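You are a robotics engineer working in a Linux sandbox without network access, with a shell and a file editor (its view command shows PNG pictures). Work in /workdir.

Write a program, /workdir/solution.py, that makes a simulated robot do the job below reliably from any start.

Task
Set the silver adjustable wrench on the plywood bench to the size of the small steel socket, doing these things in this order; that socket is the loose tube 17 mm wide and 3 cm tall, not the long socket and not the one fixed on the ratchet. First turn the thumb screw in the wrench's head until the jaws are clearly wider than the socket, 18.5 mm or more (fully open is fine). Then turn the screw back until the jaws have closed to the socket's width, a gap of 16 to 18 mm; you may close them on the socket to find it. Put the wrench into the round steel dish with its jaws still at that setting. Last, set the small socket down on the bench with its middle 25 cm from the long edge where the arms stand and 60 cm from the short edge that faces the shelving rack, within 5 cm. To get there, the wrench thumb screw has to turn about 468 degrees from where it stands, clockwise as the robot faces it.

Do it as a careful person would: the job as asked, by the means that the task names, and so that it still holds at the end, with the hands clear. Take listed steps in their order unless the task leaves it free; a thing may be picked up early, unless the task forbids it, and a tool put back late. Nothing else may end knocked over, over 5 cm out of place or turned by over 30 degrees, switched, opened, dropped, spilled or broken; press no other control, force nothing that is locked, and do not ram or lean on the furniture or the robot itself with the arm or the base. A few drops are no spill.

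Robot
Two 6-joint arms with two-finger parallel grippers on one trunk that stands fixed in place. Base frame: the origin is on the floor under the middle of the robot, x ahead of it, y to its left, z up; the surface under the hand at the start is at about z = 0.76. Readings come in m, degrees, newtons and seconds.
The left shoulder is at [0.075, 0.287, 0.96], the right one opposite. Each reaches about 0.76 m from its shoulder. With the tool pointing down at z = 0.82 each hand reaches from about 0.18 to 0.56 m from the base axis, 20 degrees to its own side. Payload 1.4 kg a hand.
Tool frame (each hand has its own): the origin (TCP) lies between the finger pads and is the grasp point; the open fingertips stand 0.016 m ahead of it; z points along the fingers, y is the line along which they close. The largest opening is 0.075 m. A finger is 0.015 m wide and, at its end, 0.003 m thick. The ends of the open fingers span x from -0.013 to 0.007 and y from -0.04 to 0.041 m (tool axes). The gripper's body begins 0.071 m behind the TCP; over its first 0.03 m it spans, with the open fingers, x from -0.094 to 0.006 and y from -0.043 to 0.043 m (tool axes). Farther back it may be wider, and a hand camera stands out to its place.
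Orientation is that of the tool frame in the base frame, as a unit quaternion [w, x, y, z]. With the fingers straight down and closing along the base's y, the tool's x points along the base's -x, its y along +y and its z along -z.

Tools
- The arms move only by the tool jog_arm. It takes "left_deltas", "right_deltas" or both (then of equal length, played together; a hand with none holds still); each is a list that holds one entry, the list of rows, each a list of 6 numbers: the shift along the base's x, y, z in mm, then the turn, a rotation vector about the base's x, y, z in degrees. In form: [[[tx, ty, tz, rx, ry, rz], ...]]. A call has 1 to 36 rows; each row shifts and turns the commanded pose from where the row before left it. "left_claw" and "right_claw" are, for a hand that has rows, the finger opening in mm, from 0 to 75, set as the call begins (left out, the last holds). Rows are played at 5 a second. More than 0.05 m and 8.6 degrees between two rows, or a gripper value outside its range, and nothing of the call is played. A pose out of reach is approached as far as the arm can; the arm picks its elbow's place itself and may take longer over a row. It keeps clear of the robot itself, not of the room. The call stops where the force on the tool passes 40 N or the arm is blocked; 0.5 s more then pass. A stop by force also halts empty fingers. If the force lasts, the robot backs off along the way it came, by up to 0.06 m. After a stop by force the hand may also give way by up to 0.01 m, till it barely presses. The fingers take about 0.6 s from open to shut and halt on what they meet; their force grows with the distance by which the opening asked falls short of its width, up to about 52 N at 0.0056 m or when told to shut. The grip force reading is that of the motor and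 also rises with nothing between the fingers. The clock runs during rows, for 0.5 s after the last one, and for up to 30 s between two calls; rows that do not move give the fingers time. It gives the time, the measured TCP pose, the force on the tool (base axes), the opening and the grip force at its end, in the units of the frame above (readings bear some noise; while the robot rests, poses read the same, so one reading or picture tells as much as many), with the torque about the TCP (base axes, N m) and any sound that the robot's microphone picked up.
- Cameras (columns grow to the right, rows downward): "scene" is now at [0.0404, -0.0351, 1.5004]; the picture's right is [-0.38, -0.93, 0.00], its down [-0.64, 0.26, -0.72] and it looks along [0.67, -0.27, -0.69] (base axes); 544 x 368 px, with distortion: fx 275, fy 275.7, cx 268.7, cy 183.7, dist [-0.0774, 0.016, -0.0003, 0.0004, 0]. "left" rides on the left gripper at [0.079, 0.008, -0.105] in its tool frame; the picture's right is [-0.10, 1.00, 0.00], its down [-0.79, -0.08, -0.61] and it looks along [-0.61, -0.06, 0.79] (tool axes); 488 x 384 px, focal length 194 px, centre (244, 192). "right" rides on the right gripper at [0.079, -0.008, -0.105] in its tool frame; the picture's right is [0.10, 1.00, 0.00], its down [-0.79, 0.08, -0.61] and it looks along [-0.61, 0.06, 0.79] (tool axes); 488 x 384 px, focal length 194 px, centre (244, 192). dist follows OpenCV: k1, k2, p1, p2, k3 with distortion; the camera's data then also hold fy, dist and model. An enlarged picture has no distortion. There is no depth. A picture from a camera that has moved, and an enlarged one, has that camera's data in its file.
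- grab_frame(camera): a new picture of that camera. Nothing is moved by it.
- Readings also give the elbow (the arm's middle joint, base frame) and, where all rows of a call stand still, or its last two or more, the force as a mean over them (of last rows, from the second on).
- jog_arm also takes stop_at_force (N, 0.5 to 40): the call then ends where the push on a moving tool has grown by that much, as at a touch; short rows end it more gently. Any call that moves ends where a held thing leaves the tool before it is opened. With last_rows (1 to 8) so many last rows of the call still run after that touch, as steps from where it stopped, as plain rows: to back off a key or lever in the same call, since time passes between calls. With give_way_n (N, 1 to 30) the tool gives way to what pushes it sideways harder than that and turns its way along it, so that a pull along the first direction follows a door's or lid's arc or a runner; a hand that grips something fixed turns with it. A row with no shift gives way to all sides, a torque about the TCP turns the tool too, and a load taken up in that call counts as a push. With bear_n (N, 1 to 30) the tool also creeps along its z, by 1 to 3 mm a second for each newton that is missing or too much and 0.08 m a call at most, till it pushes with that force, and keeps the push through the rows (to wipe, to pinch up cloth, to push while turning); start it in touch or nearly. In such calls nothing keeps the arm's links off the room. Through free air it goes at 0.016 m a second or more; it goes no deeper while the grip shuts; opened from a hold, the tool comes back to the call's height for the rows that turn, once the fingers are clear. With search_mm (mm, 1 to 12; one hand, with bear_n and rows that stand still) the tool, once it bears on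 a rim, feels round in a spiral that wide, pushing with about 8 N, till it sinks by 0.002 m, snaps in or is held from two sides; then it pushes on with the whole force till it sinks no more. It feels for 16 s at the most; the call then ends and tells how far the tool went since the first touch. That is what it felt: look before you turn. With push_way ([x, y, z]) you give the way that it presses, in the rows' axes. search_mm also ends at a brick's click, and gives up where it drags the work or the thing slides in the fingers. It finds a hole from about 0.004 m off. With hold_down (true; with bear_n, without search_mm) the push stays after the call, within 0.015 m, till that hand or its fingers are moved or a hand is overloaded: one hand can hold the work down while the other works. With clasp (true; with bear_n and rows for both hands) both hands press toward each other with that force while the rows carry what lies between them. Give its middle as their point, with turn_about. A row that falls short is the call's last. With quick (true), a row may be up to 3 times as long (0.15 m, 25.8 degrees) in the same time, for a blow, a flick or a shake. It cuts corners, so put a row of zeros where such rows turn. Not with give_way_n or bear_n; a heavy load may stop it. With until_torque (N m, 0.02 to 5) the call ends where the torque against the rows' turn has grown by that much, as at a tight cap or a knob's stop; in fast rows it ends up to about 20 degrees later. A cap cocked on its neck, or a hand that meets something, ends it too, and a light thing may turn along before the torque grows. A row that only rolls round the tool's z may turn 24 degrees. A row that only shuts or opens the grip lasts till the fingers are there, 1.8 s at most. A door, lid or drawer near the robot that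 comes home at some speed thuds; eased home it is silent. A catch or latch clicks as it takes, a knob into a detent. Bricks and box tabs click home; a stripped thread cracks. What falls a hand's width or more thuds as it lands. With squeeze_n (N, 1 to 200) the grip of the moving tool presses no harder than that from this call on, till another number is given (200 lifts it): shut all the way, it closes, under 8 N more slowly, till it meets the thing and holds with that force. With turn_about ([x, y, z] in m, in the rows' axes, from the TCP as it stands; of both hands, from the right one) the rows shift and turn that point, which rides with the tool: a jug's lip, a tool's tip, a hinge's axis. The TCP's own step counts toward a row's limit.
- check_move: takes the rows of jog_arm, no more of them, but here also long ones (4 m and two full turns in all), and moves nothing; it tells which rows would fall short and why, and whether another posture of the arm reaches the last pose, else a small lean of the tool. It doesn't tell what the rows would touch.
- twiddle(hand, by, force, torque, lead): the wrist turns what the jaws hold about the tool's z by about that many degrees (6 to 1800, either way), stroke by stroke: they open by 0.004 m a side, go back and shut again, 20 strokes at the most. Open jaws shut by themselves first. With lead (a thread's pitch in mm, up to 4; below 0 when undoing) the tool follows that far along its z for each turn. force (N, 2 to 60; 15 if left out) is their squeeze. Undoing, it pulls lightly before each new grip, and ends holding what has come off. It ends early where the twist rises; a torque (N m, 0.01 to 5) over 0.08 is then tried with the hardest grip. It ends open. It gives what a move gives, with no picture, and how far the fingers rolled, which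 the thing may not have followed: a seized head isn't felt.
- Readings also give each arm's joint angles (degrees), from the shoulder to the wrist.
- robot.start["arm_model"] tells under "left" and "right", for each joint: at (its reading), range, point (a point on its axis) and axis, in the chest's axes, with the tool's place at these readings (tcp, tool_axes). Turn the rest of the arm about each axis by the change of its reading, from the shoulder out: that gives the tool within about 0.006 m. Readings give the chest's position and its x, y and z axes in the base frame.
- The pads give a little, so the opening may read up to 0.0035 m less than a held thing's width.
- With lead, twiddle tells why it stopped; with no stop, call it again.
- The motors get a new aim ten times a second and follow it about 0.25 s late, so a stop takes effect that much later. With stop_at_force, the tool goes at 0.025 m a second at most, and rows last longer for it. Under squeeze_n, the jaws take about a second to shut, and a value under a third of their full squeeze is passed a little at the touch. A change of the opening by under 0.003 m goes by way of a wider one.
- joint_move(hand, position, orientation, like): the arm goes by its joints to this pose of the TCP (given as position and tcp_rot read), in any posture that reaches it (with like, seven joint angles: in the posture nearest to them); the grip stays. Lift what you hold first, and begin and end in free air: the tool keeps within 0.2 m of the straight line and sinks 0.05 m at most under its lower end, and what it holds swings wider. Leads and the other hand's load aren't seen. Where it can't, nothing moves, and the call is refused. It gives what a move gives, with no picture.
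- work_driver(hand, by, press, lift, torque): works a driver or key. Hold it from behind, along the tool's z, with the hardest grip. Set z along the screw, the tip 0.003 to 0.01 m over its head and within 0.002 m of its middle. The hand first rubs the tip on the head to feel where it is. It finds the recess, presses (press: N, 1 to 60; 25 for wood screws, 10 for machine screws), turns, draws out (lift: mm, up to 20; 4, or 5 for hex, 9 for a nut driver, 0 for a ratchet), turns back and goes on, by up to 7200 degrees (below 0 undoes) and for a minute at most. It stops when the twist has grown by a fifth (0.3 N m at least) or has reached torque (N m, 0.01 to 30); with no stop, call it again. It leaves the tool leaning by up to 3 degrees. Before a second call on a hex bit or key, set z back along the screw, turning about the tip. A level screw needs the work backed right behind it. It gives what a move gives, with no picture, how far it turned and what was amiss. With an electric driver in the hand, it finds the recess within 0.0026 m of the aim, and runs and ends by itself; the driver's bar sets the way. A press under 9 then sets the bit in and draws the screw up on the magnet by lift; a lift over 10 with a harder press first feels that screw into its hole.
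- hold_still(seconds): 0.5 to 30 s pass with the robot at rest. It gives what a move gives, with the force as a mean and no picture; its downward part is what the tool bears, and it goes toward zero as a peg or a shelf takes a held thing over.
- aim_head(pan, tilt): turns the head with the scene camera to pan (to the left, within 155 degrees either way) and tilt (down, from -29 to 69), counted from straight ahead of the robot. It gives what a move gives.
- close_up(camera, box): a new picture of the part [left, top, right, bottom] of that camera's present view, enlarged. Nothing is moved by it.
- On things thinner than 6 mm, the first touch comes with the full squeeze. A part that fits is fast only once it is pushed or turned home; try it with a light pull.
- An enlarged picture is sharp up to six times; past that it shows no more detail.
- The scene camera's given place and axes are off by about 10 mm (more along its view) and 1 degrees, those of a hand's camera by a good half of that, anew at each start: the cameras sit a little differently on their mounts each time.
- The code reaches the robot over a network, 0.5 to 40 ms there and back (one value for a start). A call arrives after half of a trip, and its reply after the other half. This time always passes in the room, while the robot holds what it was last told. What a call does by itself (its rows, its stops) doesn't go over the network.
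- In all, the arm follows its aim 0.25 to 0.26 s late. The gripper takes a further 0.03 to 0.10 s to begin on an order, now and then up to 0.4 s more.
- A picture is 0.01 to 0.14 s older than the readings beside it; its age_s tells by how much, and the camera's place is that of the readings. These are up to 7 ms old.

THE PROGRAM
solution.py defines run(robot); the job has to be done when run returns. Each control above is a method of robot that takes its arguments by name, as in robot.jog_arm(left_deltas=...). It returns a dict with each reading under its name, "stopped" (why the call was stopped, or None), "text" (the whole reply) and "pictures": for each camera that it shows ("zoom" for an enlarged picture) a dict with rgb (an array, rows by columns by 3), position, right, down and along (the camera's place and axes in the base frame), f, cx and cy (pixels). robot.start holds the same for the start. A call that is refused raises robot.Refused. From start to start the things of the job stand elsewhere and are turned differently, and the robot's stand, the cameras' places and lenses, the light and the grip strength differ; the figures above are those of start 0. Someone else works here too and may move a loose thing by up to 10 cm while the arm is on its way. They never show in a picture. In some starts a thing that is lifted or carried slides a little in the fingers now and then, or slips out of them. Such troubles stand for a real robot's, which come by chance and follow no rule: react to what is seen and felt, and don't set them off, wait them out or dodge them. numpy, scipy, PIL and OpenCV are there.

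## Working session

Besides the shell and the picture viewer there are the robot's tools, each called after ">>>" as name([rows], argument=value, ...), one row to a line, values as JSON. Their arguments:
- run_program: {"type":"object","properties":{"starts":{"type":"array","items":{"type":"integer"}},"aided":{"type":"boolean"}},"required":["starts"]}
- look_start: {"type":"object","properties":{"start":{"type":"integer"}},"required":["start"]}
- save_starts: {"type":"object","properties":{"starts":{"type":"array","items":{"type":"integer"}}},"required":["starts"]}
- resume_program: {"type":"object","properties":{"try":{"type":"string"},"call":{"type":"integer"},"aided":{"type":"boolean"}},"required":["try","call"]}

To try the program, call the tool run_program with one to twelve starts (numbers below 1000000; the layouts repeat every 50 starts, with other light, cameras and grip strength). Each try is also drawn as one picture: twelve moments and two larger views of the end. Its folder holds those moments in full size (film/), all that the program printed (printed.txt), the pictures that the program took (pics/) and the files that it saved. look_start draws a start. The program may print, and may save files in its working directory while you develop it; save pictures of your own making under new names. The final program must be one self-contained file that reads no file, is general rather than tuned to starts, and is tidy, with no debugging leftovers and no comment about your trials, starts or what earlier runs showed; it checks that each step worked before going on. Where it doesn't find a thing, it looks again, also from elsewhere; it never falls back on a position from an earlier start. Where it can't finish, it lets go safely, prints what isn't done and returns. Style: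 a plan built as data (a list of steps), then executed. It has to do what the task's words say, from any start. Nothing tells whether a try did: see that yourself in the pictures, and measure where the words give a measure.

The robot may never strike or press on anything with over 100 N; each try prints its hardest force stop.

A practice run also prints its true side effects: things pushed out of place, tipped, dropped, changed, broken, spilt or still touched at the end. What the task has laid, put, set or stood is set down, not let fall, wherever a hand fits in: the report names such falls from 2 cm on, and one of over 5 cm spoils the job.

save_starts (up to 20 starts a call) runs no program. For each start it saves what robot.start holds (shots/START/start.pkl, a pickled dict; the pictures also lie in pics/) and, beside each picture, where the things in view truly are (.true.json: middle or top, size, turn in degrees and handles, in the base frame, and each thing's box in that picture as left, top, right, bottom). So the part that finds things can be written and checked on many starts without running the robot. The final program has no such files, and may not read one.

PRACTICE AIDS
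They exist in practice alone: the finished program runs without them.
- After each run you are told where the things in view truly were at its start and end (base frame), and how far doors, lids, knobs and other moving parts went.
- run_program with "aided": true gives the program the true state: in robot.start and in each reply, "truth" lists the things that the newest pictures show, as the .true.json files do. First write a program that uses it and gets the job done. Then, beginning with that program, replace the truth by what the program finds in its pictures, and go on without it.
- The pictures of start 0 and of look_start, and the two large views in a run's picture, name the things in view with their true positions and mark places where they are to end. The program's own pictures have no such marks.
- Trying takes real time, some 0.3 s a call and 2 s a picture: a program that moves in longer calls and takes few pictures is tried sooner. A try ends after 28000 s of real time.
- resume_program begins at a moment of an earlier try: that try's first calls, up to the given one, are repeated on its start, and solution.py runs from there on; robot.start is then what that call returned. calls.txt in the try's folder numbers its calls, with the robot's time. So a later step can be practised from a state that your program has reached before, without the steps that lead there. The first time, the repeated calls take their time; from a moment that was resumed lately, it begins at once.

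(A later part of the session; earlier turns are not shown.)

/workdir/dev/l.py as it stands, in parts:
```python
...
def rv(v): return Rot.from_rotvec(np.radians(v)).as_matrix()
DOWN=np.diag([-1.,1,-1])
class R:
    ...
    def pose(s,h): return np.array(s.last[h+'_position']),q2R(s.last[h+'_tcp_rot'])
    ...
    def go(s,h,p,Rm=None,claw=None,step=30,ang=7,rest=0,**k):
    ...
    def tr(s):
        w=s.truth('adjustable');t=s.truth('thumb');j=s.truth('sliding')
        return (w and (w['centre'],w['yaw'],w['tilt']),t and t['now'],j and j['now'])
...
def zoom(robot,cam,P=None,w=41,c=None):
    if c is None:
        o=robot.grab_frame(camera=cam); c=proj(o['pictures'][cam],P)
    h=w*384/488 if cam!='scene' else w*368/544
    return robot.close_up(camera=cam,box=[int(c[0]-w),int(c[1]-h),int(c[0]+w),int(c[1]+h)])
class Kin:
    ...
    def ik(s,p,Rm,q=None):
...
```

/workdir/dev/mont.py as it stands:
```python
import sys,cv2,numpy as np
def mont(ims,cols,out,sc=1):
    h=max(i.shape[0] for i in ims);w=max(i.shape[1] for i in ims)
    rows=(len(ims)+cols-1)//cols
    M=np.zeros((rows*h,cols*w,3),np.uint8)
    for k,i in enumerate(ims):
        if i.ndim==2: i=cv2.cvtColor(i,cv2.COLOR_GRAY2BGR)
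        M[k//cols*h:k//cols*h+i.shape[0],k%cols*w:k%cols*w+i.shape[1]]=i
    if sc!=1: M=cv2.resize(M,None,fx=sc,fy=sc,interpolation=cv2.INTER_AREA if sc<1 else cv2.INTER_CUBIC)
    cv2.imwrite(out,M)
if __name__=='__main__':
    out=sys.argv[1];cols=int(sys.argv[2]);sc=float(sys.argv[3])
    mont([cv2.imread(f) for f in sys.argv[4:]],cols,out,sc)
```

View /workdir/dev/m.png

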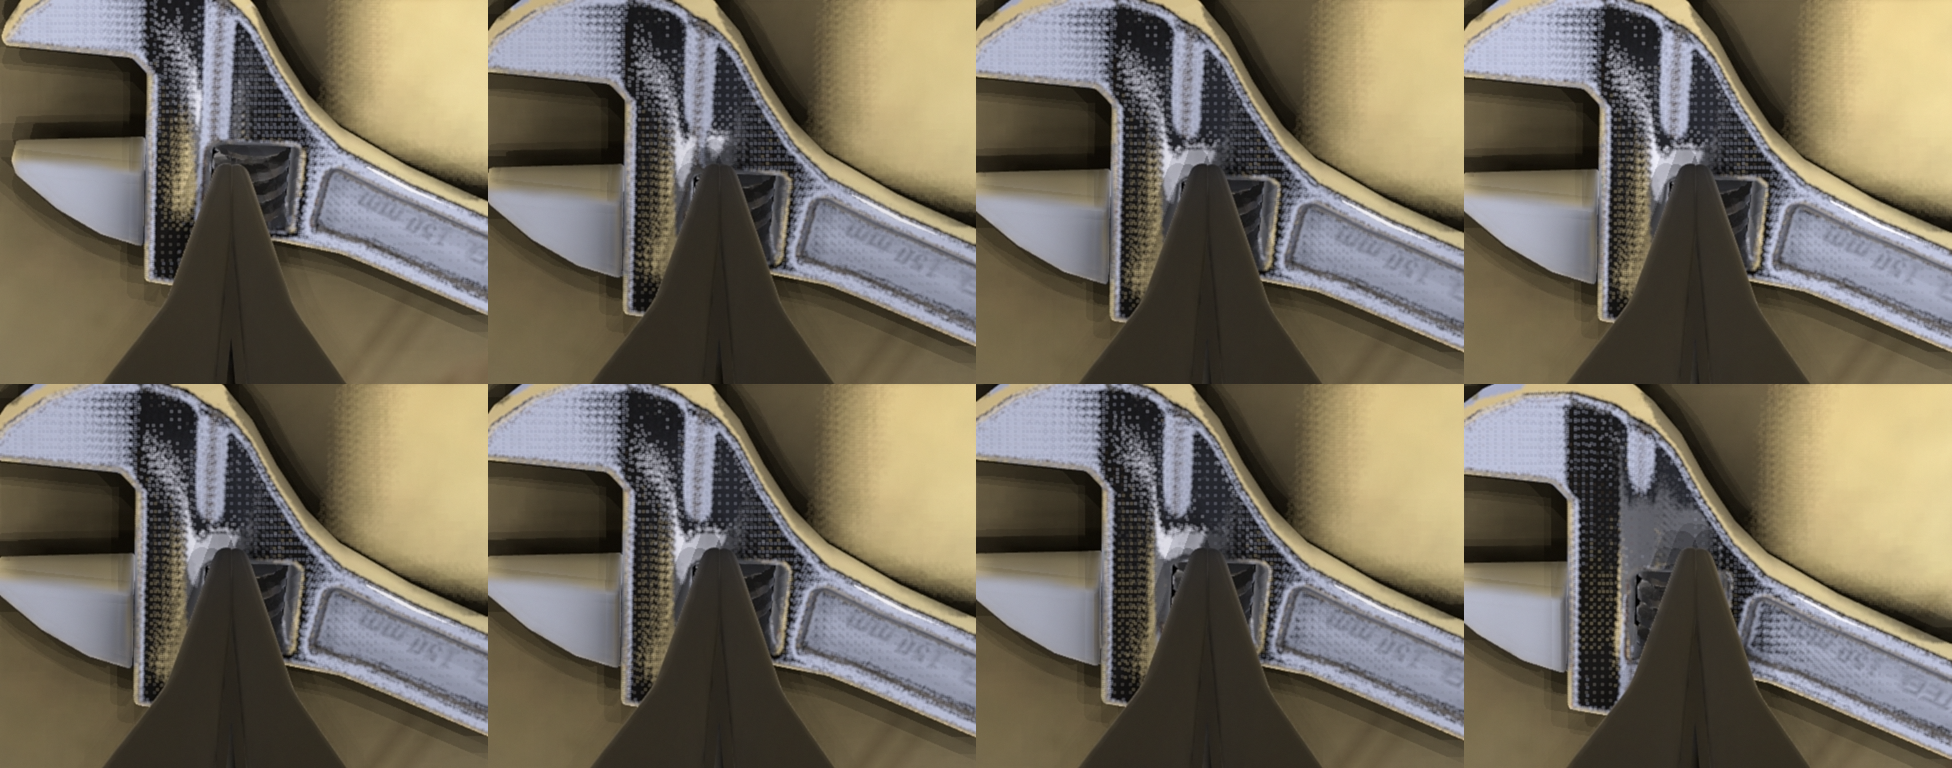

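```bash
cd /workdir; cat dev/l.py > solution.py; cat >> solution.py <<'E'
def run(robot):
    r=R(robot)
    K=Kin(robot.start,'right')
    RR=rv([0,0,25])@DOWN
    T=np.array([0.38,-0.05,0.81])
    r.go('left',[0.25,0.25,0.95])
    r.go('right',T+[0,0,0.06],RR,claw=0)
    r.go('right',T,RR)
    Y=np.array([-0.42,0.91,0]);X=np.array([0.91,0.42,0]);Z=np.array([0,0,1.])
    B=np.array([X,Y,Z])
    def show(tag):
        P,Q=r.pose('right'); c=r.cmd['right'][0]
        q=np.array(r.last['right_joint angles'])[[0,1,3,4,5,6]]
        qc,_=K.ik(c,RR,q)
        print(tag,'t %.1f'%r.last['clock'],'cmd',np.round(B@(c-T)*1000,1),'P',np.round(B@(P-T)*1000,1),'dq',np.round(q-qc,1),'F',r.last['right_contact_force'])
    def jog(rows):
        rows=[list(map(float,x))+[0,0,0] for x in rows]
        r.last=robot.jog_arm(right_deltas=[rows]); r.cmd['right'][0]=r.cmd['right'][0]+np.sum(rows,0)[:3]/1000
    for i in range(5): r.last=robot.hold_still(seconds=1); show('still')
    for i in range(3): jog([Z*0]); show('zero')
    for D,n in ((Y,'Y'),(Z,'Z'),(X,'X')):
        for s,k in ((1,6),(-1,12),(1,6)):
            for i in range(k): jog([D*s*1.5]); show(n)
    for i in range(3):
        jog([Z*5]*3); show('up')
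        r.last=robot.hold_still(seconds=1); show('still')
        jog([Z*-5]*3); show('dn')
        r.last=robot.hold_still(seconds=1); show('still')
E
```

```text
(no output)
```

>>> run_program(starts=[29])

```text
start 29: the program ran to its end; ended at 84 s after 95 calls; force stops 0; side effects: none; picture: runs/009_start29/film.png
truly, at the start (base frame, m): wrench thumb screw middle [0.376, -0.056, 0.765], turned to 1657.1 degrees (shut 0.0, open 2276.0); adjustable wrench middle [0.375, -0.017, 0.765], turned -90.0 degrees; steel parts dish middle [0.467, -0.327, 0.781], turned 74.0 degrees; small 7/16 inch socket middle [0.265, -0.116, 0.774], turned 100.0 degrees; plywood bench top top [0.45, -0.04, 0.76], turned -90.0 degrees; wrench sliding jaw middle [0.387, -0.074, 0.766], slid to 0.0157 (shut 0.0, open 0.022)
truly, at the end (base frame, m): wrench thumb screw middle [0.376, -0.056, 0.765], turned to 1657.1 degrees (shut 0.0, open 2276.0); adjustable wrench middle [0.375, -0.017, 0.765], turned -90.0 degrees; steel parts dish middle [0.467, -0.327, 0.781], turned 74.0 degrees; small 7/16 inch socket middle [0.265, -0.116, 0.774], turned 100.0 degrees; plywood bench top top [0.45, -0.04, 0.76], turned -90.0 degrees; wrench sliding jaw middle [0.387, -0.074, 0.766], slid to 0.0157 (shut 0.0, open 0.022)
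truly, parts that move: wrench thumb screw turns from 0 (shut) to 2276 (open) degrees: 1657.1 at the start, 1657.1 to 1657.1 on the way, 1657.1 at the end; wrench sliding jaw slides from 0 (shut) to 22 (open) mm: 15.7 at the start, 15.7 to 15.7 on the way, 15.7 at the end
 -0.2 -5.5] dq [-0.1  1.3 -0.8  0.4 -0.3 -0.1] F [4.4, 3.3, -0.2]
X t 60.1 cmd [-1.5  0.   0. ] P [-2.9 -0.8 -5.4] dq [-0.1  1.1 -0.5  0.3 -0.3 -0.2] F [4.7, 3.8, -0.2]
X t 60.9 cmd [-3.  0.  0.] P [-4.5 -0.6 -5.3] dq [-0.1  1.1 -0.6  0.3 -0.3 -0.1] F [4.8, 4.5, -1.1]
X t 61.6 cmd [-4.5  0.   0. ] P [-5.8 -0.8 -4.9] dq [-0.1  1.1 -0.5  0.4 -0.3 -0.1] F [4.3, 3.0, -0.9]
X t 62.3 cmd [-6.  0.  0.] P [-7.7 -0.9 -5.5] dq [-0.2  1.1 -0.4  0.2 -0.3 -0.2] F [5.6, 3.1, -1.2]
X t 63.1 cmd [-7.5  0.   0. ] P [-9.4 -0.7 -5. ] dq [-0.1  1.  -0.3  0.3 -0.3 -0.1] F [8.8, 5.5, -1.7]
X t 63.8 cmd [-9.  0.  0.] P [-10.8  -1.   -4.8] dq [-0.2  0.9 -0.4  0.3 -0.3 -0.2] F [3.6, 2.0, -2.1]
X t 64.5 cmd [-7.5  0.   0. ] P [-11.1  -1.3  -4.9] dq [-0.2  0.7  0.2  0.1 -0.3 -0.2] F [-1.3, -2.9, -1.1]
X t 65.3 cmd [-6.  0.  0.] P [-8.4 -1.  -3.5] dq [-0.2  0.4  0.4 -0.2 -0.3 -0.2] F [-1.6, -2.0, -1.0]
X t 66.0 cmd [-4.5  0.   0. ] P [-5.4 -0.2 -1.3] dq [-0.  -0.   0.3 -0.2 -0.3 -0. ] F [1.4, -0.1, -1.2]
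X t 66.8 cmd [-3.  0.  0.] P [-2.9 -0.   0.7] dq [-0.1 -0.3  0.2 -0.3 -0.3 -0.1] F [-4.7, -3.9, 0.0]
X t 67.5 cmd [-1.5  0.   0. ] P [-1.3  0.   1.7] dq [-0.1 -0.5  0.3 -0.2 -0.3 -0.1] F [-3.3, -2.7, 0.8]
X t 68.2 cmd [0. 0. 0.] P [ 0.4 -0.1  2.5] dq [-0.1 -0.5  0.2 -0.1 -0.3 -0. ] F [-4.4, -3.1, 0.2]
up t 69.4 cmd [ 0.  0. 15.] P [-2.8 -0.6  9.5] dq [-0.1  0.6  0.5 -0.4 -0.3 -0. ] F [-1.0, -1.9, -2.0]
still t 70.9 cmd [ 0.  0. 15.] P [-2.7 -0.4  9.4] dq [-0.1  0.6  0.5 -0.4 -0.3 -0. ] F [-1.2, -0.8, -0.4]
dn t 72.0 cmd [0. 0. 0.] P [3.3 0.7 6. ] dq [-0.1 -0.5 -0.7  0.4 -0.3 -0. ] F [0.1, -0.1, 2.4]
still t 73.6 cmd [0. 0. 0.] P [3.2 0.7 5.9] dq [-0.1 -0.5 -0.6  0.4 -0.3 -0. ] F [0.0, -0.3, 2.0]
up t 74.7 cmd [ 0.  0. 15.] P [-2.4 -0.3  9.7] dq [-0.   0.6  0.3 -0.3 -0.3 -0. ] F [-2.6, -2.0, -1.3]
still t 76.3 cmd [ 0.  0. 15.] P [-2.3 -0.3  9.8] dq [-0.   0.6  0.3 -0.3 -0.3 -0. ] F [-1.5, -0.9, -0.8]
dn t 77.4 cmd [0. 0. 0.] P [2.6 0.1 4.1] dq [-0.1 -0.4 -0.4  0.1 -0.3 -0. ] F [-2.1, -1.6, 1.2]
still t 78.9 cmd [0. 0. 0.] P [2.4 0.3 4.2] dq [-0.1 -0.4 -0.4  0.1 -0.3 -0. ] F [0.0, -0.7, 1.7]
up t 80.1 cmd [ 0.  0. 15.] P [-3.1 -0.7  8.6] dq [-0.1  0.7  0.5 -0.3 -0.3 -0. ] F [-1.1, -1.0, -1.8]
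still t 81.6 cmd [ 0.  0. 15.] P [-2.9 -0.6  8.6] dq [-0.1  0.7  0.5 -0.4 -0.3 -0. ] F [-0.5, -0.4, -1.0]
dn t 82.8 cmd [0. 0. 0.] P [3.1 0.2 5.5] dq [-0.1 -0.4 -0.7  0.4 -0.3 -0. ] F [0.4, 0.6, 1.3]
still t 84.3 cmd [0. 0. 0.] P [3.  0.3 5.4] dq [-0.1 -0.4 -0.7  0.4 -0.3 -0. ] F [0.9, 0.3, 1.4]
```

```bash
cd /workdir; cat runs/009_start29/printed.txt
```

```text
left t 2.0 cmd [0.25 0.25 0.95] err mm [ 0.8 -0.2  0.1] rot [0.4584 0.2281 0.1167] F [1.1, -1.8, 1.9] open 0.0748 None []
right t 4.0 cmd [ 0.38 -0.05  0.87] err mm [ 0.9 -1.2  3.8] rot [ 0.6093 -0.0998 -0.6263] F [-1.0, -0.8, 0.6] open 0.0003 None []
right t 5.1 cmd [ 0.38 -0.05  0.81] err mm [3.1 1.9 6.9] rot [ 0.6836 -0.4355 -0.5143] F [-0.6, 0.2, 2.0] open 0.0003 None []
still t 6.7 cmd [0. 0. 0.] P [3.4 0.5 6.9] dq [-0.2 -0.5 -0.9  0.7 -0.4  0.3] F [0.0, -0.8, 2.0]
still t 8.2 cmd [0. 0. 0.] P [3.4 0.4 6.8] dq [-0.2 -0.5 -0.9  0.7 -0.4  0.3] F [-0.3, -0.1, 2.3]
still t 9.7 cmd [0. 0. 0.] P [3.3 0.5 6.7] dq [-0.2 -0.5 -0.9  0.7 -0.4  0.3] F [-0.7, -0.9, 1.2]
still t 11.3 cmd [0. 0. 0.] P [3.2 0.4 6.7] dq [-0.2 -0.4 -0.9  0.7 -0.4  0.3] F [0.1, -0.5, 1.4]
still t 12.8 cmd [0. 0. 0.] P [3.1 0.5 6.6] dq [-0.2 -0.4 -0.9  0.7 -0.4  0.3] F [0.1, 0.3, 0.8]
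zero t 13.5 cmd [0. 0. 0.] P [3.1 0.5 6.5] dq [-0.2 -0.4 -0.9  0.7 -0.4  0.3] F [-0.1, -0.9, 1.1]
zero t 14.3 cmd [0. 0. 0.] P [3.1 0.5 6.5] dq [-0.2 -0.4 -0.9  0.7 -0.4  0.3] F [0.4, -0.9, 2.3]
zero t 15.0 cmd [0. 0. 0.] P [3.  0.4 6.4] dq [-0.2 -0.4 -0.9  0.7 -0.4  0.3] F [-0.4, -0.7, 0.6]
Y t 15.8 cmd [-0.   1.5  0. ] P [3.2 1.1 6.3] dq [-0.3 -0.5 -0.7  0.5 -0.4  0.1] F [-2.1, -2.3, 1.2]
Y t 16.5 cmd [-0.  3.  0.] P [2.6 2.3 5.9] dq [-0.3 -0.6 -0.5  0.4 -0.4 -0.1] F [-0.5, -0.3, 0.3]
Y t 17.2 cmd [-0.   4.5  0. ] P [1.9 3.9 4.7] dq [-0.2 -0.5 -0.4  0.3 -0.4 -0.2] F [1.4, -0.2, -0.5]
Y t 18.0 cmd [-0.  6.  0.] P [1.3 4.8 4. ] dq [-0.3 -0.4 -0.2  0.3 -0.4 -0.3] F [-0.2, -1.0, 0.1]
Y t 18.7 cmd [-0.   7.5  0. ] P [1.2 5.7 3.8] dq [-0.3 -0.5 -0.1  0.2 -0.4 -0.4] F [-2.5, -2.6, 0.6]
Y t 19.4 cmd [-0.  9.  0.] P [0.5 8.4 3. ] dq [-0.2 -0.5  0.1  0.1 -0.4 -0.3] F [-1.8, -2.3, 2.3]
Y t 20.2 cmd [-0.   7.5  0. ] P [0.8 7.4 3.1] dq [-0.1 -0.4 -0.1  0.2 -0.4 -0.1] F [-2.0, -2.6, 0.8]
Y t 20.9 cmd [-0.  6.  0.] P [0.8 6.8 3.2] dq [-0.1 -0.3 -0.2  0.2 -0.4  0. ] F [-2.8, -1.5, 0.8]
Y t 21.7 cmd [-0.   4.5  0. ] P [1.  5.9 3.1] dq [ 0.  -0.2 -0.4  0.3 -0.4  0.1] F [-0.4, 0.2, 1.5]
Y t 22.4 cmd [-0.  3.  0.] P [1.1 5.5 3. ] dq [ 0.1 -0.2 -0.5  0.4 -0.4  0.3] F [-2.3, -0.6, 0.6]
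Y t 23.2 cmd [-0.   1.5  0. ] P [1.7 4.1 2.4] dq [ 0.2 -0.1 -0.5  0.2 -0.4  0.3] F [0.0, 0.7, 1.0]
Y t 23.9 cmd [0. 0. 0.] P [1.8 2.9 3. ] dq [ 0.2 -0.  -0.7  0.4 -0.3  0.4] F [-0.7, 0.9, 0.7]
Y t 24.6 cmd [ 0.  -1.5  0. ] P [1.3 1.2 1.5] dq [ 0.2  0.  -0.5  0.2 -0.3  0.4] F [1.6, 1.8, 0.5]
Y t 25.4 cmd [ 0. -3.  0.] P [ 1.  -0.8  1.7] dq [ 0.2  0.1 -0.6  0.3 -0.3  0.4] F [0.8, 1.1, 1.5]
Y t 26.1 cmd [ 0.  -4.5  0. ] P [ 1.1 -2.1  0.8] dq [ 0.2  0.2 -0.5  0.2 -0.3  0.5] F [1.4, 2.3, 0.2]
Y t 26.9 cmd [ 0. -6.  0.] P [ 0.  -3.3 -0.6] dq [ 0.2  0.2 -0.3  0.1 -0.3  0.4] F [2.5, 1.8, 0.5]
Y t 27.6 cmd [ 0.  -7.5  0. ] P [ 0.  -5.  -0.5] dq [ 0.2  0.3 -0.4  0.2 -0.3  0.4] F [1.1, 1.3, -0.3]
Y t 28.3 cmd [ 0. -9.  0.] P [ 0.  -6.6 -0.5] dq [ 0.2  0.3 -0.4  0.2 -0.3  0.4] F [4.5, 4.2, -0.1]
Y t 29.1 cmd [ 0.  -7.5  0. ] P [ 0.1 -6.2 -0.8] dq [ 0.   0.3 -0.3  0.2 -0.3  0.2] F [2.0, 1.1, 0.6]
Y t 29.8 cmd [ 0. -6.  0.] P [-0.1 -5.  -1. ] dq [-0.1  0.2 -0.1  0.1 -0.3  0. ] F [0.3, 1.0, -1.0]
Y t 30.6 cmd [ 0.  -4.5  0. ] P [-0.4 -4.4 -0.9] dq [-0.   0.2 -0.1  0.  -0.3 -0. ] F [0.7, -0.1, -0.1]
Y t 31.3 cmd [ 0. -3.  0.] P [-0.6 -3.6 -0.8] dq [-0.1  0.1 -0.   0.1 -0.3 -0.1] F [-2.4, -3.4, -0.1]
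Y t 32.0 cmd [ 0.  -1.5  0. ] P [-0.9 -2.4 -0.8] dq [-0.2  0.   0.1 -0.1 -0.3 -0.2] F [-2.1, -1.4, 0.1]
Y t 32.8 cmd [0. 0. 0.] P [-0.2 -0.8 -0.2] dq [-0.2 -0.   0.  -0.  -0.3 -0.2] F [-3.1, -2.5, -0.6]
Z t 33.5 cmd [0.  0.  1.5] P [-0.7 -0.4  0.3] dq [-0.1  0.1  0.2 -0.1 -0.3 -0.1] F [-4.4, -3.8, -0.1]
Z t 34.2 cmd [0. 0. 3.] P [-1.5 -0.9  0.7] dq [-0.1  0.2  0.2 -0.1 -0.3 -0.2] F [-2.0, -3.2, -1.3]
Z t 35.0 cmd [0.  0.  4.5] P [-1.8 -1.4  1.2] dq [-0.2  0.4  0.3 -0.2 -0.3 -0.2] F [0.2, -0.2, -1.1]
Z t 35.7 cmd [0. 0. 6.] P [-2.3 -1.5  2. ] dq [-0.2  0.4  0.4 -0.2 -0.3 -0.2] F [-1.9, -1.6, -1.5]
Z t 36.5 cmd [0.  0.  7.5] P [-2.2 -1.1  2.6] dq [-0.2  0.5  0.3 -0.2 -0.3 -0.2] F [-1.0, -0.6, -1.9]
Z t 37.2 cmd [0. 0. 9.] P [-2.5 -0.8  3.5] dq [-0.1  0.6  0.3 -0.2 -0.3 -0.1] F [-1.5, -0.7, -1.7]
Z t 37.9 cmd [0.  0.  7.5] P [-2.3 -1.1  3.5] dq [-0.2  0.5  0.1  0.1 -0.3 -0.1] F [1.8, 0.5, -0.6]
Z t 38.7 cmd [0. 0. 6.] P [-2.1 -1.2  3.4] dq [-0.2  0.4 -0.   0.2 -0.3 -0.1] F [1.3, -1.1, -1.2]
Z t 39.4 cmd [0.  0.  4.5] P [-1.2 -1.   3.4] dq [-0.2  0.4 -0.2  0.3 -0.3 -0.1] F [0.9, 0.5, -0.5]
Z t 40.2 cmd [0. 0. 3.] P [-0.2 -0.7  2.4] dq [-0.2  0.2 -0.2  0.2 -0.3 -0.1] F [-1.4, -1.3, 0.4]
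Z t 40.9 cmd [0.  0.  1.5] P [ 0.2 -0.7  2.4] dq [-0.2  0.1 -0.3  0.3 -0.3 -0.1] F [-0.5, 0.8, 0.5]
Z t 41.6 cmd [0. 0. 0.] P [ 1.4 -1.3  1.7] dq [-0.3 -0.  -0.5  0.3 -0.3 -0.1] F [-2.3, -1.9, 1.4]
Z t 42.4 cmd [ 0.   0.  -1.5] P [ 1.  -0.1  1.1] dq [-0.1 -0.2 -0.4  0.3 -0.3 -0.1] F [1.8, 1.5, 1.1]
Z t 43.1 cmd [ 0.  0. -3.] P [1.5 0.2 0.7] dq [-0.1 -0.3 -0.4  0.4 -0.3 -0.1] F [-1.2, -0.1, 1.5]
Z t 43.9 cmd [ 0.   0.  -4.5] P [2.3 0.6 0.1] dq [-0.1 -0.3 -0.5  0.5 -0.3 -0.1] F [-0.8, -1.8, 1.8]
Z t 44.6 cmd [ 0.  0. -6.] P [ 2.7  0.8 -0.8] dq [-0.1 -0.5 -0.7  0.5 -0.3 -0.1] F [1.3, -0.1, 2.0]
Z t 45.3 cmd [ 0.   0.  -7.5] P [ 3.4  0.5 -1.2] dq [-0.1 -0.5 -0.8  0.5 -0.3 -0.1] F [1.4, 0.0, 1.0]
Z t 46.1 cmd [ 0.  0. -9.] P [ 2.5  0.6 -2.3] dq [-0.1 -0.6 -0.6  0.5 -0.3 -0.1] F [3.1, 1.7, 0.8]
Z t 46.8 cmd [ 0.   0.  -7.5] P [ 2.1  0.2 -2.3] dq [-0.1 -0.5 -0.5  0.4 -0.3 -0.1] F [-0.9, -1.0, 1.4]
Z t 47.5 cmd [ 0.  0. -6.] P [ 1.9 -0.2 -2.2] dq [-0.1 -0.4 -0.4  0.1 -0.3 -0.1] F [0.2, -0.3, 0.7]
Z t 48.3 cmd [ 0.   0.  -4.5] P [ 1.4  0.4 -2.1] dq [-0.1 -0.2 -0.2  0.1 -0.3 -0.1] F [-1.0, -1.5, 0.0]
Z t 49.0 cmd [ 0.  0. -3.] P [ 1.2  0.3 -2. ] dq [-0.1 -0.1 -0.1 -0.1 -0.3 -0.1] F [-1.2, -0.6, 0.5]
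Z t 49.8 cmd [ 0.   0.  -1.5] P [ 0.8  0.2 -1.8] dq [-0.1  0.   0.  -0.3 -0.3 -0.1] F [0.2, -0.4, 0.0]
Z t 50.5 cmd [0. 0. 0.] P [-1.2 -0.3 -1.1] dq [-0.1  0.1  0.1 -0.  -0.3 -0.1] F [-1.9, -1.7, -1.4]
X t 51.2 cmd [ 1.5 -0.   0. ] P [ 0.4 -1.2  0.1] dq [-0.2 -0.2  0.4  0.  -0.3 -0.1] F [-7.7, -4.4, 0.1]
X t 52.0 cmd [ 3. -0.  0.] P [3.2 0.3 2.7] dq [-0.1 -0.5  0.3 -0.1 -0.3 -0. ] F [-3.3, -3.0, 0.4]
X t 52.7 cmd [ 4.5 -0.   0. ] P [4.9 0.1 3.1] dq [-0.1 -0.5  0.3 -0.2 -0.3  0. ] F [-3.9, -3.2, -0.1]
X t 53.5 cmd [ 6. -0.  0.] P [6.9 0.4 2.8] dq [-0.1 -0.5  0.2 -0.1 -0.3  0. ] F [-4.1, -3.1, -0.3]
X t 54.2 cmd [ 7.5 -0.   0. ] P [7.3 0.5 3. ] dq [-0.  -0.6  0.4 -0.1 -0.3  0.1] F [-7.4, -4.9, 0.5]
X t 54.9 cmd [ 9. -0.  0.] P [8.8 0.5 2.4] dq [-0.1 -0.5  0.3 -0.1 -0.3  0.1] F [-7.2, -5.1, 0.4]
X t 55.7 cmd [ 7.5 -0.   0. ] P [9.1 0.8 2.4] dq [-0.  -0.2 -0.4  0.1 -0.3  0.1] F [-2.5, -1.2, 0.2]
X t 56.4 cmd [ 6. -0.  0.] P [7.7 0.6 1. ] dq [-0.1  0.1 -0.6  0.2 -0.3  0. ] F [1.3, 1.5, 1.1]
X t 57.1 cmd [ 4.5 -0.   0. ] P [ 4.   0.4 -1.7] dq [ 0.   0.5 -0.4  0.2 -0.3  0. ] F [1.3, 0.8, 0.2]
X t 57.9 cmd [ 3. -0.  0.] P [ 3.1  0.3 -2.6] dq [-0.   0.8 -0.7  0.4 -0.3 -0. ] F [7.1, 4.5, -0.6]
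X t 58.6 cmd [ 1.5 -0.   0. ] P [ 0.2  0.1 -5.4] dq [-0.1  1.1 -0.5  0.3 -0.3 -0.1] F [8.3, 5.2, -1.0]
X t 59.4 cmd [0. 0. 0.] P [-1.  -0.2 -5.5] dq [-0.1  1.3 -0.8  0.4 -0.3 -0.1] F [4.4, 3.3, -0.2]
X t 60.1 cmd [-1.5  0.   0. ] P [-2.9 -0.8 -5.4] dq [-0.1  1.1 -0.5  0.3 -0.3 -0.2] F [4.7, 3.8, -0.2]
X t 60.9 cmd [-3.  0.  0.] P [-4.5 -0.6 -5.3] dq [-0.1  1.1 -0.6  0.3 -0.3 -0.1] F [4.8, 4.5, -1.1]
X t 61.6 cmd [-4.5  0.   0. ] P [-5.8 -0.8 -4.9] dq [-0.1  1.1 -0.5  0.4 -0.3 -0.1] F [4.3, 3.0, -0.9]
X t 62.3 cmd [-6.  0.  0.] P [-7.7 -0.9 -5.5] dq [-0.2  1.1 -0.4  0.2 -0.3 -0.2] F [5.6, 3.1, -1.2]
X t 63.1 cmd [-7.5  0.   0. ] P [-9.4 -0.7 -5. ] dq [-0.1  1.  -0.3  0.3 -0.3 -0.1] F [8.8, 5.5, -1.7]
X t 63.8 cmd [-9.  0.  0.] P [-10.8  -1.   -4.8] dq [-0.2  0.9 -0.4  0.3 -0.3 -0.2] F [3.6, 2.0, -2.1]
X t 64.5 cmd [-7.5  0.   0. ] P [-11.1  -1.3  -4.9] dq [-0.2  0.7  0.2  0.1 -0.3 -0.2] F [-1.3, -2.9, -1.1]
X t 65.3 cmd [-6.  0.  0.] P [-8.4 -1.  -3.5] dq [-0.2  0.4  0.4 -0.2 -0.3 -0.2] F [-1.6, -2.0, -1.0]
X t 66.0 cmd [-4.5  0.   0. ] P [-5.4 -0.2 -1.3] dq [-0.  -0.   0.3 -0.2 -0.3 -0. ] F [1.4, -0.1, -1.2]
X t 66.8 cmd [-3.  0.  0.] P [-2.9 -0.   0.7] dq [-0.1 -0.3  0.2 -0.3 -0.3 -0.1] F [-4.7, -3.9, 0.0]
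X t 67.5 cmd [-1.5  0.   0. ] P [-1.3  0.   1.7] dq [-0.1 -0.5  0.3 -0.2 -0.3 -0.1] F [-3.3, -2.7, 0.8]
X t 68.2 cmd [0. 0. 0.] P [ 0.4 -0.1  2.5] dq [-0.1 -0.5  0.2 -0.1 -0.3 -0. ] F [-4.4, -3.1, 0.2]
up t 69.4 cmd [ 0.  0. 15.] P [-2.8 -0.6  9.5] dq [-0.1  0.6  0.5 -0.4 -0.3 -0. ] F [-1.0, -1.9, -2.0]
still t 70.9 cmd [ 0.  0. 15.] P [-2.7 -0.4  9.4] dq [-0.1  0.6  0.5 -0.4 -0.3 -0. ] F [-1.2, -0.8, -0.4]
dn t 72.0 cmd [0. 0. 0.] P [3.3 0.7 6. ] dq [-0.1 -0.5 -0.7  0.4 -0.3 -0. ] F [0.1, -0.1, 2.4]
still t 73.6 cmd [0. 0. 0.] P [3.2 0.7 5.9] dq [-0.1 -0.5 -0.6  0.4 -0.3 -0. ] F [0.0, -0.3, 2.0]
up t 74.7 cmd [ 0.  0. 15.] P [-2.4 -0.3  9.7] dq [-0.   0.6  0.3 -0.3 -0.3 -0. ] F [-2.6, -2.0, -1.3]
still t 76.3 cmd [ 0.  0. 15.] P [-2.3 -0.3  9.8] dq [-0.   0.6  0.3 -0.3 -0.3 -0. ] F [-1.5, -0.9, -0.8]
dn t 77.4 cmd [0. 0. 0.] P [2.6 0.1 4.1] dq [-0.1 -0.4 -0.4  0.1 -0.3 -0. ] F [-2.1, -1.6, 1.2]
still t 78.9 cmd [0. 0. 0.] P [2.4 0.3 4.2] dq [-0.1 -0.4 -0.4  0.1 -0.3 -0. ] F [0.0, -0.7, 1.7]
up t 80.1 cmd [ 0.  0. 15.] P [-3.1 -0.7  8.6] dq [-0.1  0.7  0.5 -0.3 -0.3 -0. ] F [-1.1, -1.0, -1.8]
still t 81.6 cmd [ 0.  0. 15.] P [-2.9 -0.6  8.6] dq [-0.1  0.7  0.5 -0.4 -0.3 -0. ] F [-0.5, -0.4, -1.0]
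dn t 82.8 cmd [0. 0. 0.] P [3.1 0.2 5.5] dq [-0.1 -0.4 -0.7  0.4 -0.3 -0. ] F [0.4, 0.6, 1.3]
still t 84.3 cmd [0. 0. 0.] P [3.  0.3 5.4] dq [-0.1 -0.4 -0.7  0.4 -0.3 -0. ] F [0.9, 0.3, 1.4]
```

```bash
cd /workdir; cat dev/l.py > solution.py; cat >> solution.py <<'E'
def run(robot):
    r=R(robot)
    K=Kin(robot.start,'right')
    robot.aim_head(pan=-8,tilt=62)
    RR=rv([0,0,25])@DOWN
    T=np.array([0.3772,-0.0447,0.7861])
    r.go('left',[0.25,0.25,0.95])
    r.go('right',T+[0,0,0.06],RR,claw=0)
    r.go('right',T+[0,0,0.01],RR)
    Y=np.array([-0.42,0.91,0]);X=np.array([0.91,0.42,0]);Z=np.array([0,0,1.])
    B=np.array([X,Y,Z])
    z=lambda: zoom(robot,'right',w=41,c=(244,175))
    def show(tag):
        P,Q=r.pose('right'); c=r.cmd['right'][0]
        print(tag,'t %.1f'%r.last['clock'],'cmd',np.round(B@(c-T)*1000,1),'P',np.round(B@(P-T)*1000,1),'F',np.round(B@r.last['right_contact_force'],1),r.tr())
    def jog(rows):
        rows=[list(map(float,x))+[0,0,0] for x in rows]
        r.last=robot.jog_arm(right_deltas=[rows]); r.cmd['right'][0]=r.cmd['right'][0]+np.sum(rows,0)[:3]/1000
    def servo(t):
        for i in range(8):
            e=np.array(t)-B@(r.pose('right')[0]-T)*1000
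            if np.abs(e/[1,0.5,1]).max()<1: break
            jog([e@B/2]*2)
        show('servo%d'%i)
    z()
    for y0,s,dz in ((4,-1,14),(5,-1,20),(-4,1,14),(-4,1,20)):
        servo([0,y0,4]); 
        c=B@(r.cmd['right'][0]-T)*1000
        jog([(-Z*(c[2]+dz)-X*(c[0]+3))/3]*3); show('down'); z()
        for i in range(7):
            jog([Y*s*1]*2); show('slide')
        z()
        jog([Z*(dz+10)/3+X*1.5]*3); show('up')
E
```

```text
(no output)
```

>>> run_program(starts=[29], aided=true)

```text
start 29: the program ran to its end; ended at 64 s after 72 calls; force stops 0; side effects: none; picture: runs/010_start29/film.png
truly, at the start (base frame, m): wrench thumb screw middle [0.376, -0.056, 0.765], turned to 1657.1 degrees (shut 0.0, open 2276.0); adjustable wrench middle [0.375, -0.017, 0.765], turned -90.0 degrees; steel parts dish middle [0.467, -0.327, 0.781], turned 74.0 degrees; small 7/16 inch socket middle [0.265, -0.116, 0.774], turned 100.0 degrees; plywood bench top top [0.45, -0.04, 0.76], turned -90.0 degrees; wrench sliding jaw middle [0.387, -0.074, 0.766], slid to 0.0157 (shut 0.0, open 0.022)
truly, at the end (base frame, m): wrench thumb screw middle [0.375, -0.062, 0.765], turned to 1537.7 degrees (shut 0.0, open 2276.0); adjustable wrench middle [0.375, -0.023, 0.765], turned -91.0 degrees; steel parts dish middle [0.467, -0.327, 0.781], turned 74.0 degrees; small 7/16 inch socket middle [0.265, -0.116, 0.774], turned 100.0 degrees; plywood bench top top [0.45, -0.04, 0.76], turned -90.0 degrees; wrench sliding jaw middle [0.385, -0.081, 0.766], slid to 0.0145 (shut 0.0, open 0.022)
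truly, parts that move: wrench thumb screw turns from 0 (shut) to 2276 (open) degrees: 1657.1 at the start, 1537.7 to 1657.1 on the way, 1537.7 at the end; wrench sliding jaw slides from 0 (shut) to 22 (open) mm: 15.7 at the start, 14.5 to 15.7 on the way, 14.5 at the end
-4.2  5.3] P [ 0.1 -4.   4.3] F [-3.8 -1.2 -0.6] (([0.375, -0.023, 0.765], -91.0, 1), 1642.8, 0.0155)
down t 39.7 cmd [ -3.   -4.2 -14. ] P [ 2.3 -2.9 -0.5] F [3.4 0.2 5.5] (([0.375, -0.023, 0.765], -91.0, 1), 1639.9, 0.0155)
slide t 40.7 cmd [ -3.   -2.2 -14. ] P [ 2.3 -1.6 -0.6] F [3.2 1.  4.3] (([0.375, -0.023, 0.765], -91.0, 1), 1625.4, 0.0154)
slide t 41.6 cmd [ -3.   -0.2 -14. ] P [ 2.1  0.6 -1.9] F [1.9 0.  4.5] (([0.375, -0.023, 0.765], -91.0, 1), 1594.2, 0.0151)
slide t 42.5 cmd [ -3.    1.8 -14. ] P [ 2.  1. -2.] F [-1.4 -1.4  4.5] (([0.375, -0.023, 0.765], -91.0, 1), 1594.2, 0.0151)
slide t 43.5 cmd [ -3.    3.8 -14. ] P [ 2.   1.4 -1.8] F [-0.6 -0.9  4.7] (([0.375, -0.023, 0.765], -91.0, 1), 1594.2, 0.0151)
slide t 44.4 cmd [ -3.    5.8 -14. ] P [ 2.   1.9 -1.9] F [ 0.4 -1.5  4.7] (([0.375, -0.023, 0.765], -91.0, 1), 1594.2, 0.0151)
slide t 45.4 cmd [ -3.    7.8 -14. ] P [ 2.   2.3 -1.8] F [-0.9 -1.8  5.1] (([0.375, -0.023, 0.765], -91.0, 1), 1594.2, 0.0151)
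slide t 46.3 cmd [ -3.    9.9 -14. ] P [ 1.7  3.2 -1.6] F [-3.5 -3.1  3.6] (([0.375, -0.023, 0.765], -91.0, 1), 1594.2, 0.0151)
up t 47.5 cmd [ 1.5  9.9 10. ] P [ 3.1  6.6 11.4] F [-3.8 -1.6 -0.3] (([0.375, -0.023, 0.765], -91.0, 1), 1594.2, 0.0151)
servo7 t 55.0 cmd [-2.  -2.7  3.7] P [-2.  -4.6  1.6] F [ 4.1  0.8 -0.6] (([0.375, -0.023, 0.765], -91.0, 1), 1594.2, 0.0151)
down t 56.1 cmd [ -3.   -2.7 -20. ] P [-0.9 -0.9 -2.3] F [4.1 1.3 8. ] (([0.375, -0.023, 0.765], -91.0, 1), 1537.8, 0.0145)
slide t 57.1 cmd [ -3.   -0.7 -20. ] P [-1.2  0.3 -2. ] F [ 4.3 -0.1  7.1] (([0.375, -0.023, 0.765], -91.0, 1), 1537.8, 0.0145)
slide t 58.0 cmd [ -3.    1.3 -20. ] P [-1.3  0.7 -2. ] F [-0.2  0.2  6.6] (([0.375, -0.023, 0.765], -91.0, 1), 1537.8, 0.0145)
slide t 59.0 cmd [ -3.    3.3 -20. ] P [-1.6  0.8 -2.3] F [ 0.7 -1.6  6.6] (([0.375, -0.023, 0.765], -91.0, 1), 1537.8, 0.0145)
slide t 59.9 cmd [ -3.    5.3 -20. ] P [-1.7  1.5 -2.4] F [-4.  -3.7  6.7] (([0.375, -0.023, 0.765], -91.0, 1), 1537.7, 0.0145)
slide t 60.9 cmd [ -3.    7.3 -20. ] P [-1.5  2.1 -2. ] F [-1.9 -1.9  6. ] (([0.375, -0.023, 0.765], -91.0, 1), 1537.7, 0.0145)
slide t 61.8 cmd [ -3.    9.3 -20. ] P [-1.4  2.4 -2. ] F [-4.3 -2.3  7.3] (([0.375, -0.023, 0.765], -91.0, 1), 1537.7, 0.0145)
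slide t 62.7 cmd [ -3.   11.3 -20. ] P [-1.6  2.8 -2.2] F [-5.4 -3.9  6.9] (([0.375, -0.023, 0.765], -91.0, 1), 1537.7, 0.0145)
up t 63.9 cmd [ 1.5 11.3 10. ] P [2.1 4.7 9.9] F [-4.3 -1.3 -1.5] (([0.375, -0.023, 0.765], -91.0, 1), 1537.7, 0.0145)
```

```bash
cd /workdir; cat runs/010_start29/printed.txt;  P=runs/010_start29/pics; python3 dev/mont.py dev/m.png 4 1 $P/*zoom.png
```

```text
left t 3.2 cmd [0.25 0.25 0.95] err mm [ 1.  -0.4 -0.2] rot [0.4579 0.228  0.2312] F [4.7, -2.3, 1.9] open 0.0748 None []
right t 5.5 cmd [ 0.3772 -0.0447  0.8461] err mm [-0.6 -1.   4. ] rot [ 0.2733 -0.1741 -0.2903] F [0.9, 0.7, -0.7] open 0.0 None []
right t 6.4 cmd [ 0.3772 -0.0447  0.7961] err mm [3.  1.7 6.9] rot [ 0.621  -0.6838 -0.2903] F [-1.3, -0.4, 1.3] open 0.0 None []
servo4 t 10.2 cmd [-0.5  4.8  0.7] P [0.2 4.1 3. ] F [-5.3 -2.   0.6] (([0.375, -0.017, 0.765], -90.0, 1), 1657.1, 0.0157)
down t 11.3 cmd [ -3.    4.8 -14. ] P [ 2.7  6.9 -1.5] F [ 2.3 -0.4  4.6] (([0.375, -0.017, 0.765], -90.0, 1), 1635.9, 0.0154)
slide t 12.3 cmd [ -3.    2.8 -14. ] P [ 3.1  5.7 -1.3] F [5.7 1.8 4.8] (([0.375, -0.017, 0.765], -90.0, 1), 1635.7, 0.0154)
slide t 13.2 cmd [ -3.    0.8 -14. ] P [ 3.2  4.7 -1.6] F [3.  1.5 4.5] (([0.375, -0.017, 0.765], -90.0, 1), 1635.7, 0.0154)
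slide t 14.2 cmd [ -3.   -1.2 -14. ] P [ 3.2  4.5 -1.6] F [3.9 2.1 5.4] (([0.375, -0.017, 0.765], -90.0, 1), 1635.6, 0.0154)
slide t 15.1 cmd [ -3.   -3.2 -14. ] P [ 2.9  3.9 -1.8] F [4.8 2.9 5.1] (([0.375, -0.017, 0.765], -90.0, 1), 1635.4, 0.0154)
slide t 16.0 cmd [ -3.   -5.3 -14. ] P [ 2.8  3.5 -2. ] F [2.  2.2 4.8] (([0.375, -0.017, 0.765], -90.0, 1), 1635.3, 0.0154)
slide t 17.0 cmd [ -3.   -7.3 -14. ] P [ 3.2  3.1 -1.7] F [5.4 3.6 4.6] (([0.375, -0.017, 0.765], -90.0, 1), 1635.1, 0.0154)
slide t 17.9 cmd [ -3.   -9.3 -14. ] P [ 2.8  2.6 -1.8] F [-1.   1.6  6.2] (([0.375, -0.017, 0.765], -90.0, 1), 1635.0, 0.0154)
up t 19.1 cmd [ 1.5 -9.3 10. ] P [-0.3 -7.4  8.7] F [-3.3 -0.7 -0.2] (([0.375, -0.019, 0.765], -90.0, 1), 1640.3, 0.0155)
servo6 t 24.7 cmd [1.2 4.1 4.5] P [0.2 5.1 4.9] F [-3.5 -0.5 -0.1] (([0.375, -0.019, 0.765], -90.0, 1), 1640.3, 0.0155)
down t 25.9 cmd [ -3.    4.1 -20. ] P [ 4.4  6.7 -2.1] F [4.3 0.5 7.3] (([0.375, -0.019, 0.765], -90.0, 1), 1640.3, 0.0155)
slide t 26.9 cmd [ -3.    2.1 -20. ] P [ 4.8  4.7 -2.3] F [4.5 0.7 8.4] (([0.375, -0.019, 0.765], -90.0, 1), 1640.3, 0.0155)
slide t 27.8 cmd [ -3.    0.1 -20. ] P [ 4.8  4.9 -2. ] F [5.4 1.8 6.8] (([0.375, -0.019, 0.765], -90.0, 1), 1640.3, 0.0155)
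slide t 28.7 cmd [ -3.   -1.9 -20. ] P [ 4.8  4.5 -2.1] F [4.6 2.8 6.8] (([0.375, -0.019, 0.765], -90.0, 1), 1640.3, 0.0155)
slide t 29.7 cmd [ -3.   -3.9 -20. ] P [ 4.7  4.5 -2.4] F [4.8 2.5 7.7] (([0.375, -0.019, 0.765], -90.0, 1), 1640.3, 0.0155)
slide t 30.7 cmd [ -3.   -5.9 -20. ] P [ 4.7  3.9 -2.5] F [-0.5  2.1  5.9] (([0.375, -0.019, 0.765], -90.0, 1), 1640.3, 0.0155)
slide t 31.6 cmd [ -3.   -7.9 -20. ] P [ 4.8  3.2 -2.2] F [6.2 2.3 7.1] (([0.375, -0.019, 0.765], -90.0, 1), 1640.3, 0.0155)
slide t 32.6 cmd [ -3.   -9.9 -20. ] P [ 4.8  3.  -2.3] F [5.5 3.2 7.3] (([0.375, -0.02, 0.765], -90.0, 1), 1640.3, 0.0155)
up t 33.8 cmd [ 1.5 -9.9 10. ] P [-1.3 -7.6  5.9] F [-2.8 -0.6 -2. ] (([0.375, -0.023, 0.765], -91.0, 1), 1642.8, 0.0155)
servo5 t 38.6 cmd [ 1.1 -4.2  5.3] P [ 0.1 -4.   4.3] F [-3.8 -1.2 -0.6] (([0.375, -0.023, 0.765], -91.0, 1), 1642.8, 0.0155)
down t 39.7 cmd [ -3.   -4.2 -14. ] P [ 2.3 -2.9 -0.5] F [3.4 0.2 5.5] (([0.375, -0.023, 0.765], -91.0, 1), 1639.9, 0.0155)
slide t 40.7 cmd [ -3.   -2.2 -14. ] P [ 2.3 -1.6 -0.6] F [3.2 1.  4.3] (([0.375, -0.023, 0.765], -91.0, 1), 1625.4, 0.0154)
slide t 41.6 cmd [ -3.   -0.2 -14. ] P [ 2.1  0.6 -1.9] F [1.9 0.  4.5] (([0.375, -0.023, 0.765], -91.0, 1), 1594.2, 0.0151)
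slide t 42.5 cmd [ -3.    1.8 -14. ] P [ 2.  1. -2.] F [-1.4 -1.4  4.5] (([0.375, -0.023, 0.765], -91.0, 1), 1594.2, 0.0151)
slide t 43.5 cmd [ -3.    3.8 -14. ] P [ 2.   1.4 -1.8] F [-0.6 -0.9  4.7] (([0.375, -0.023, 0.765], -91.0, 1), 1594.2, 0.0151)
slide t 44.4 cmd [ -3.    5.8 -14. ] P [ 2.   1.9 -1.9] F [ 0.4 -1.5  4.7] (([0.375, -0.023, 0.765], -91.0, 1), 1594.2, 0.0151)
slide t 45.4 cmd [ -3.    7.8 -14. ] P [ 2.   2.3 -1.8] F [-0.9 -1.8  5.1] (([0.375, -0.023, 0.765], -91.0, 1), 1594.2, 0.0151)
slide t 46.3 cmd [ -3.    9.9 -14. ] P [ 1.7  3.2 -1.6] F [-3.5 -3.1  3.6] (([0.375, -0.023, 0.765], -91.0, 1), 1594.2, 0.0151)
up t 47.5 cmd [ 1.5  9.9 10. ] P [ 3.1  6.6 11.4] F [-3.8 -1.6 -0.3] (([0.375, -0.023, 0.765], -91.0, 1), 1594.2, 0.0151)
servo7 t 55.0 cmd [-2.  -2.7  3.7] P [-2.  -4.6  1.6] F [ 4.1  0.8 -0.6] (([0.375, -0.023, 0.765], -91.0, 1), 1594.2, 0.0151)
down t 56.1 cmd [ -3.   -2.7 -20. ] P [-0.9 -0.9 -2.3] F [4.1 1.3 8. ] (([0.375, -0.023, 0.765], -91.0, 1), 1537.8, 0.0145)
slide t 57.1 cmd [ -3.   -0.7 -20. ] P [-1.2  0.3 -2. ] F [ 4.3 -0.1  7.1] (([0.375, -0.023, 0.765], -91.0, 1), 1537.8, 0.0145)
slide t 58.0 cmd [ -3.    1.3 -20. ] P [-1.3  0.7 -2. ] F [-0.2  0.2  6.6] (([0.375, -0.023, 0.765], -91.0, 1), 1537.8, 0.0145)
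slide t 59.0 cmd [ -3.    3.3 -20. ] P [-1.6  0.8 -2.3] F [ 0.7 -1.6  6.6] (([0.375, -0.023, 0.765], -91.0, 1), 1537.8, 0.0145)
slide t 59.9 cmd [ -3.    5.3 -20. ] P [-1.7  1.5 -2.4] F [-4.  -3.7  6.7] (([0.375, -0.023, 0.765], -91.0, 1), 1537.7, 0.0145)
slide t 60.9 cmd [ -3.    7.3 -20. ] P [-1.5  2.1 -2. ] F [-1.9 -1.9  6. ] (([0.375, -0.023, 0.765], -91.0, 1), 1537.7, 0.0145)
slide t 61.8 cmd [ -3.    9.3 -20. ] P [-1.4  2.4 -2. ] F [-4.3 -2.3  7.3] (([0.375, -0.023, 0.765], -91.0, 1), 1537.7, 0.0145)
slide t 62.7 cmd [ -3.   11.3 -20. ] P [-1.6  2.8 -2.2] F [-5.4 -3.9  6.9] (([0.375, -0.023, 0.765], -91.0, 1), 1537.7, 0.0145)
up t 63.9 cmd [ 1.5 11.3 10. ] P [2.1 4.7 9.9] F [-4.3 -1.3 -1.5] (([0.375, -0.023, 0.765], -91.0, 1), 1537.7, 0.0145)
```

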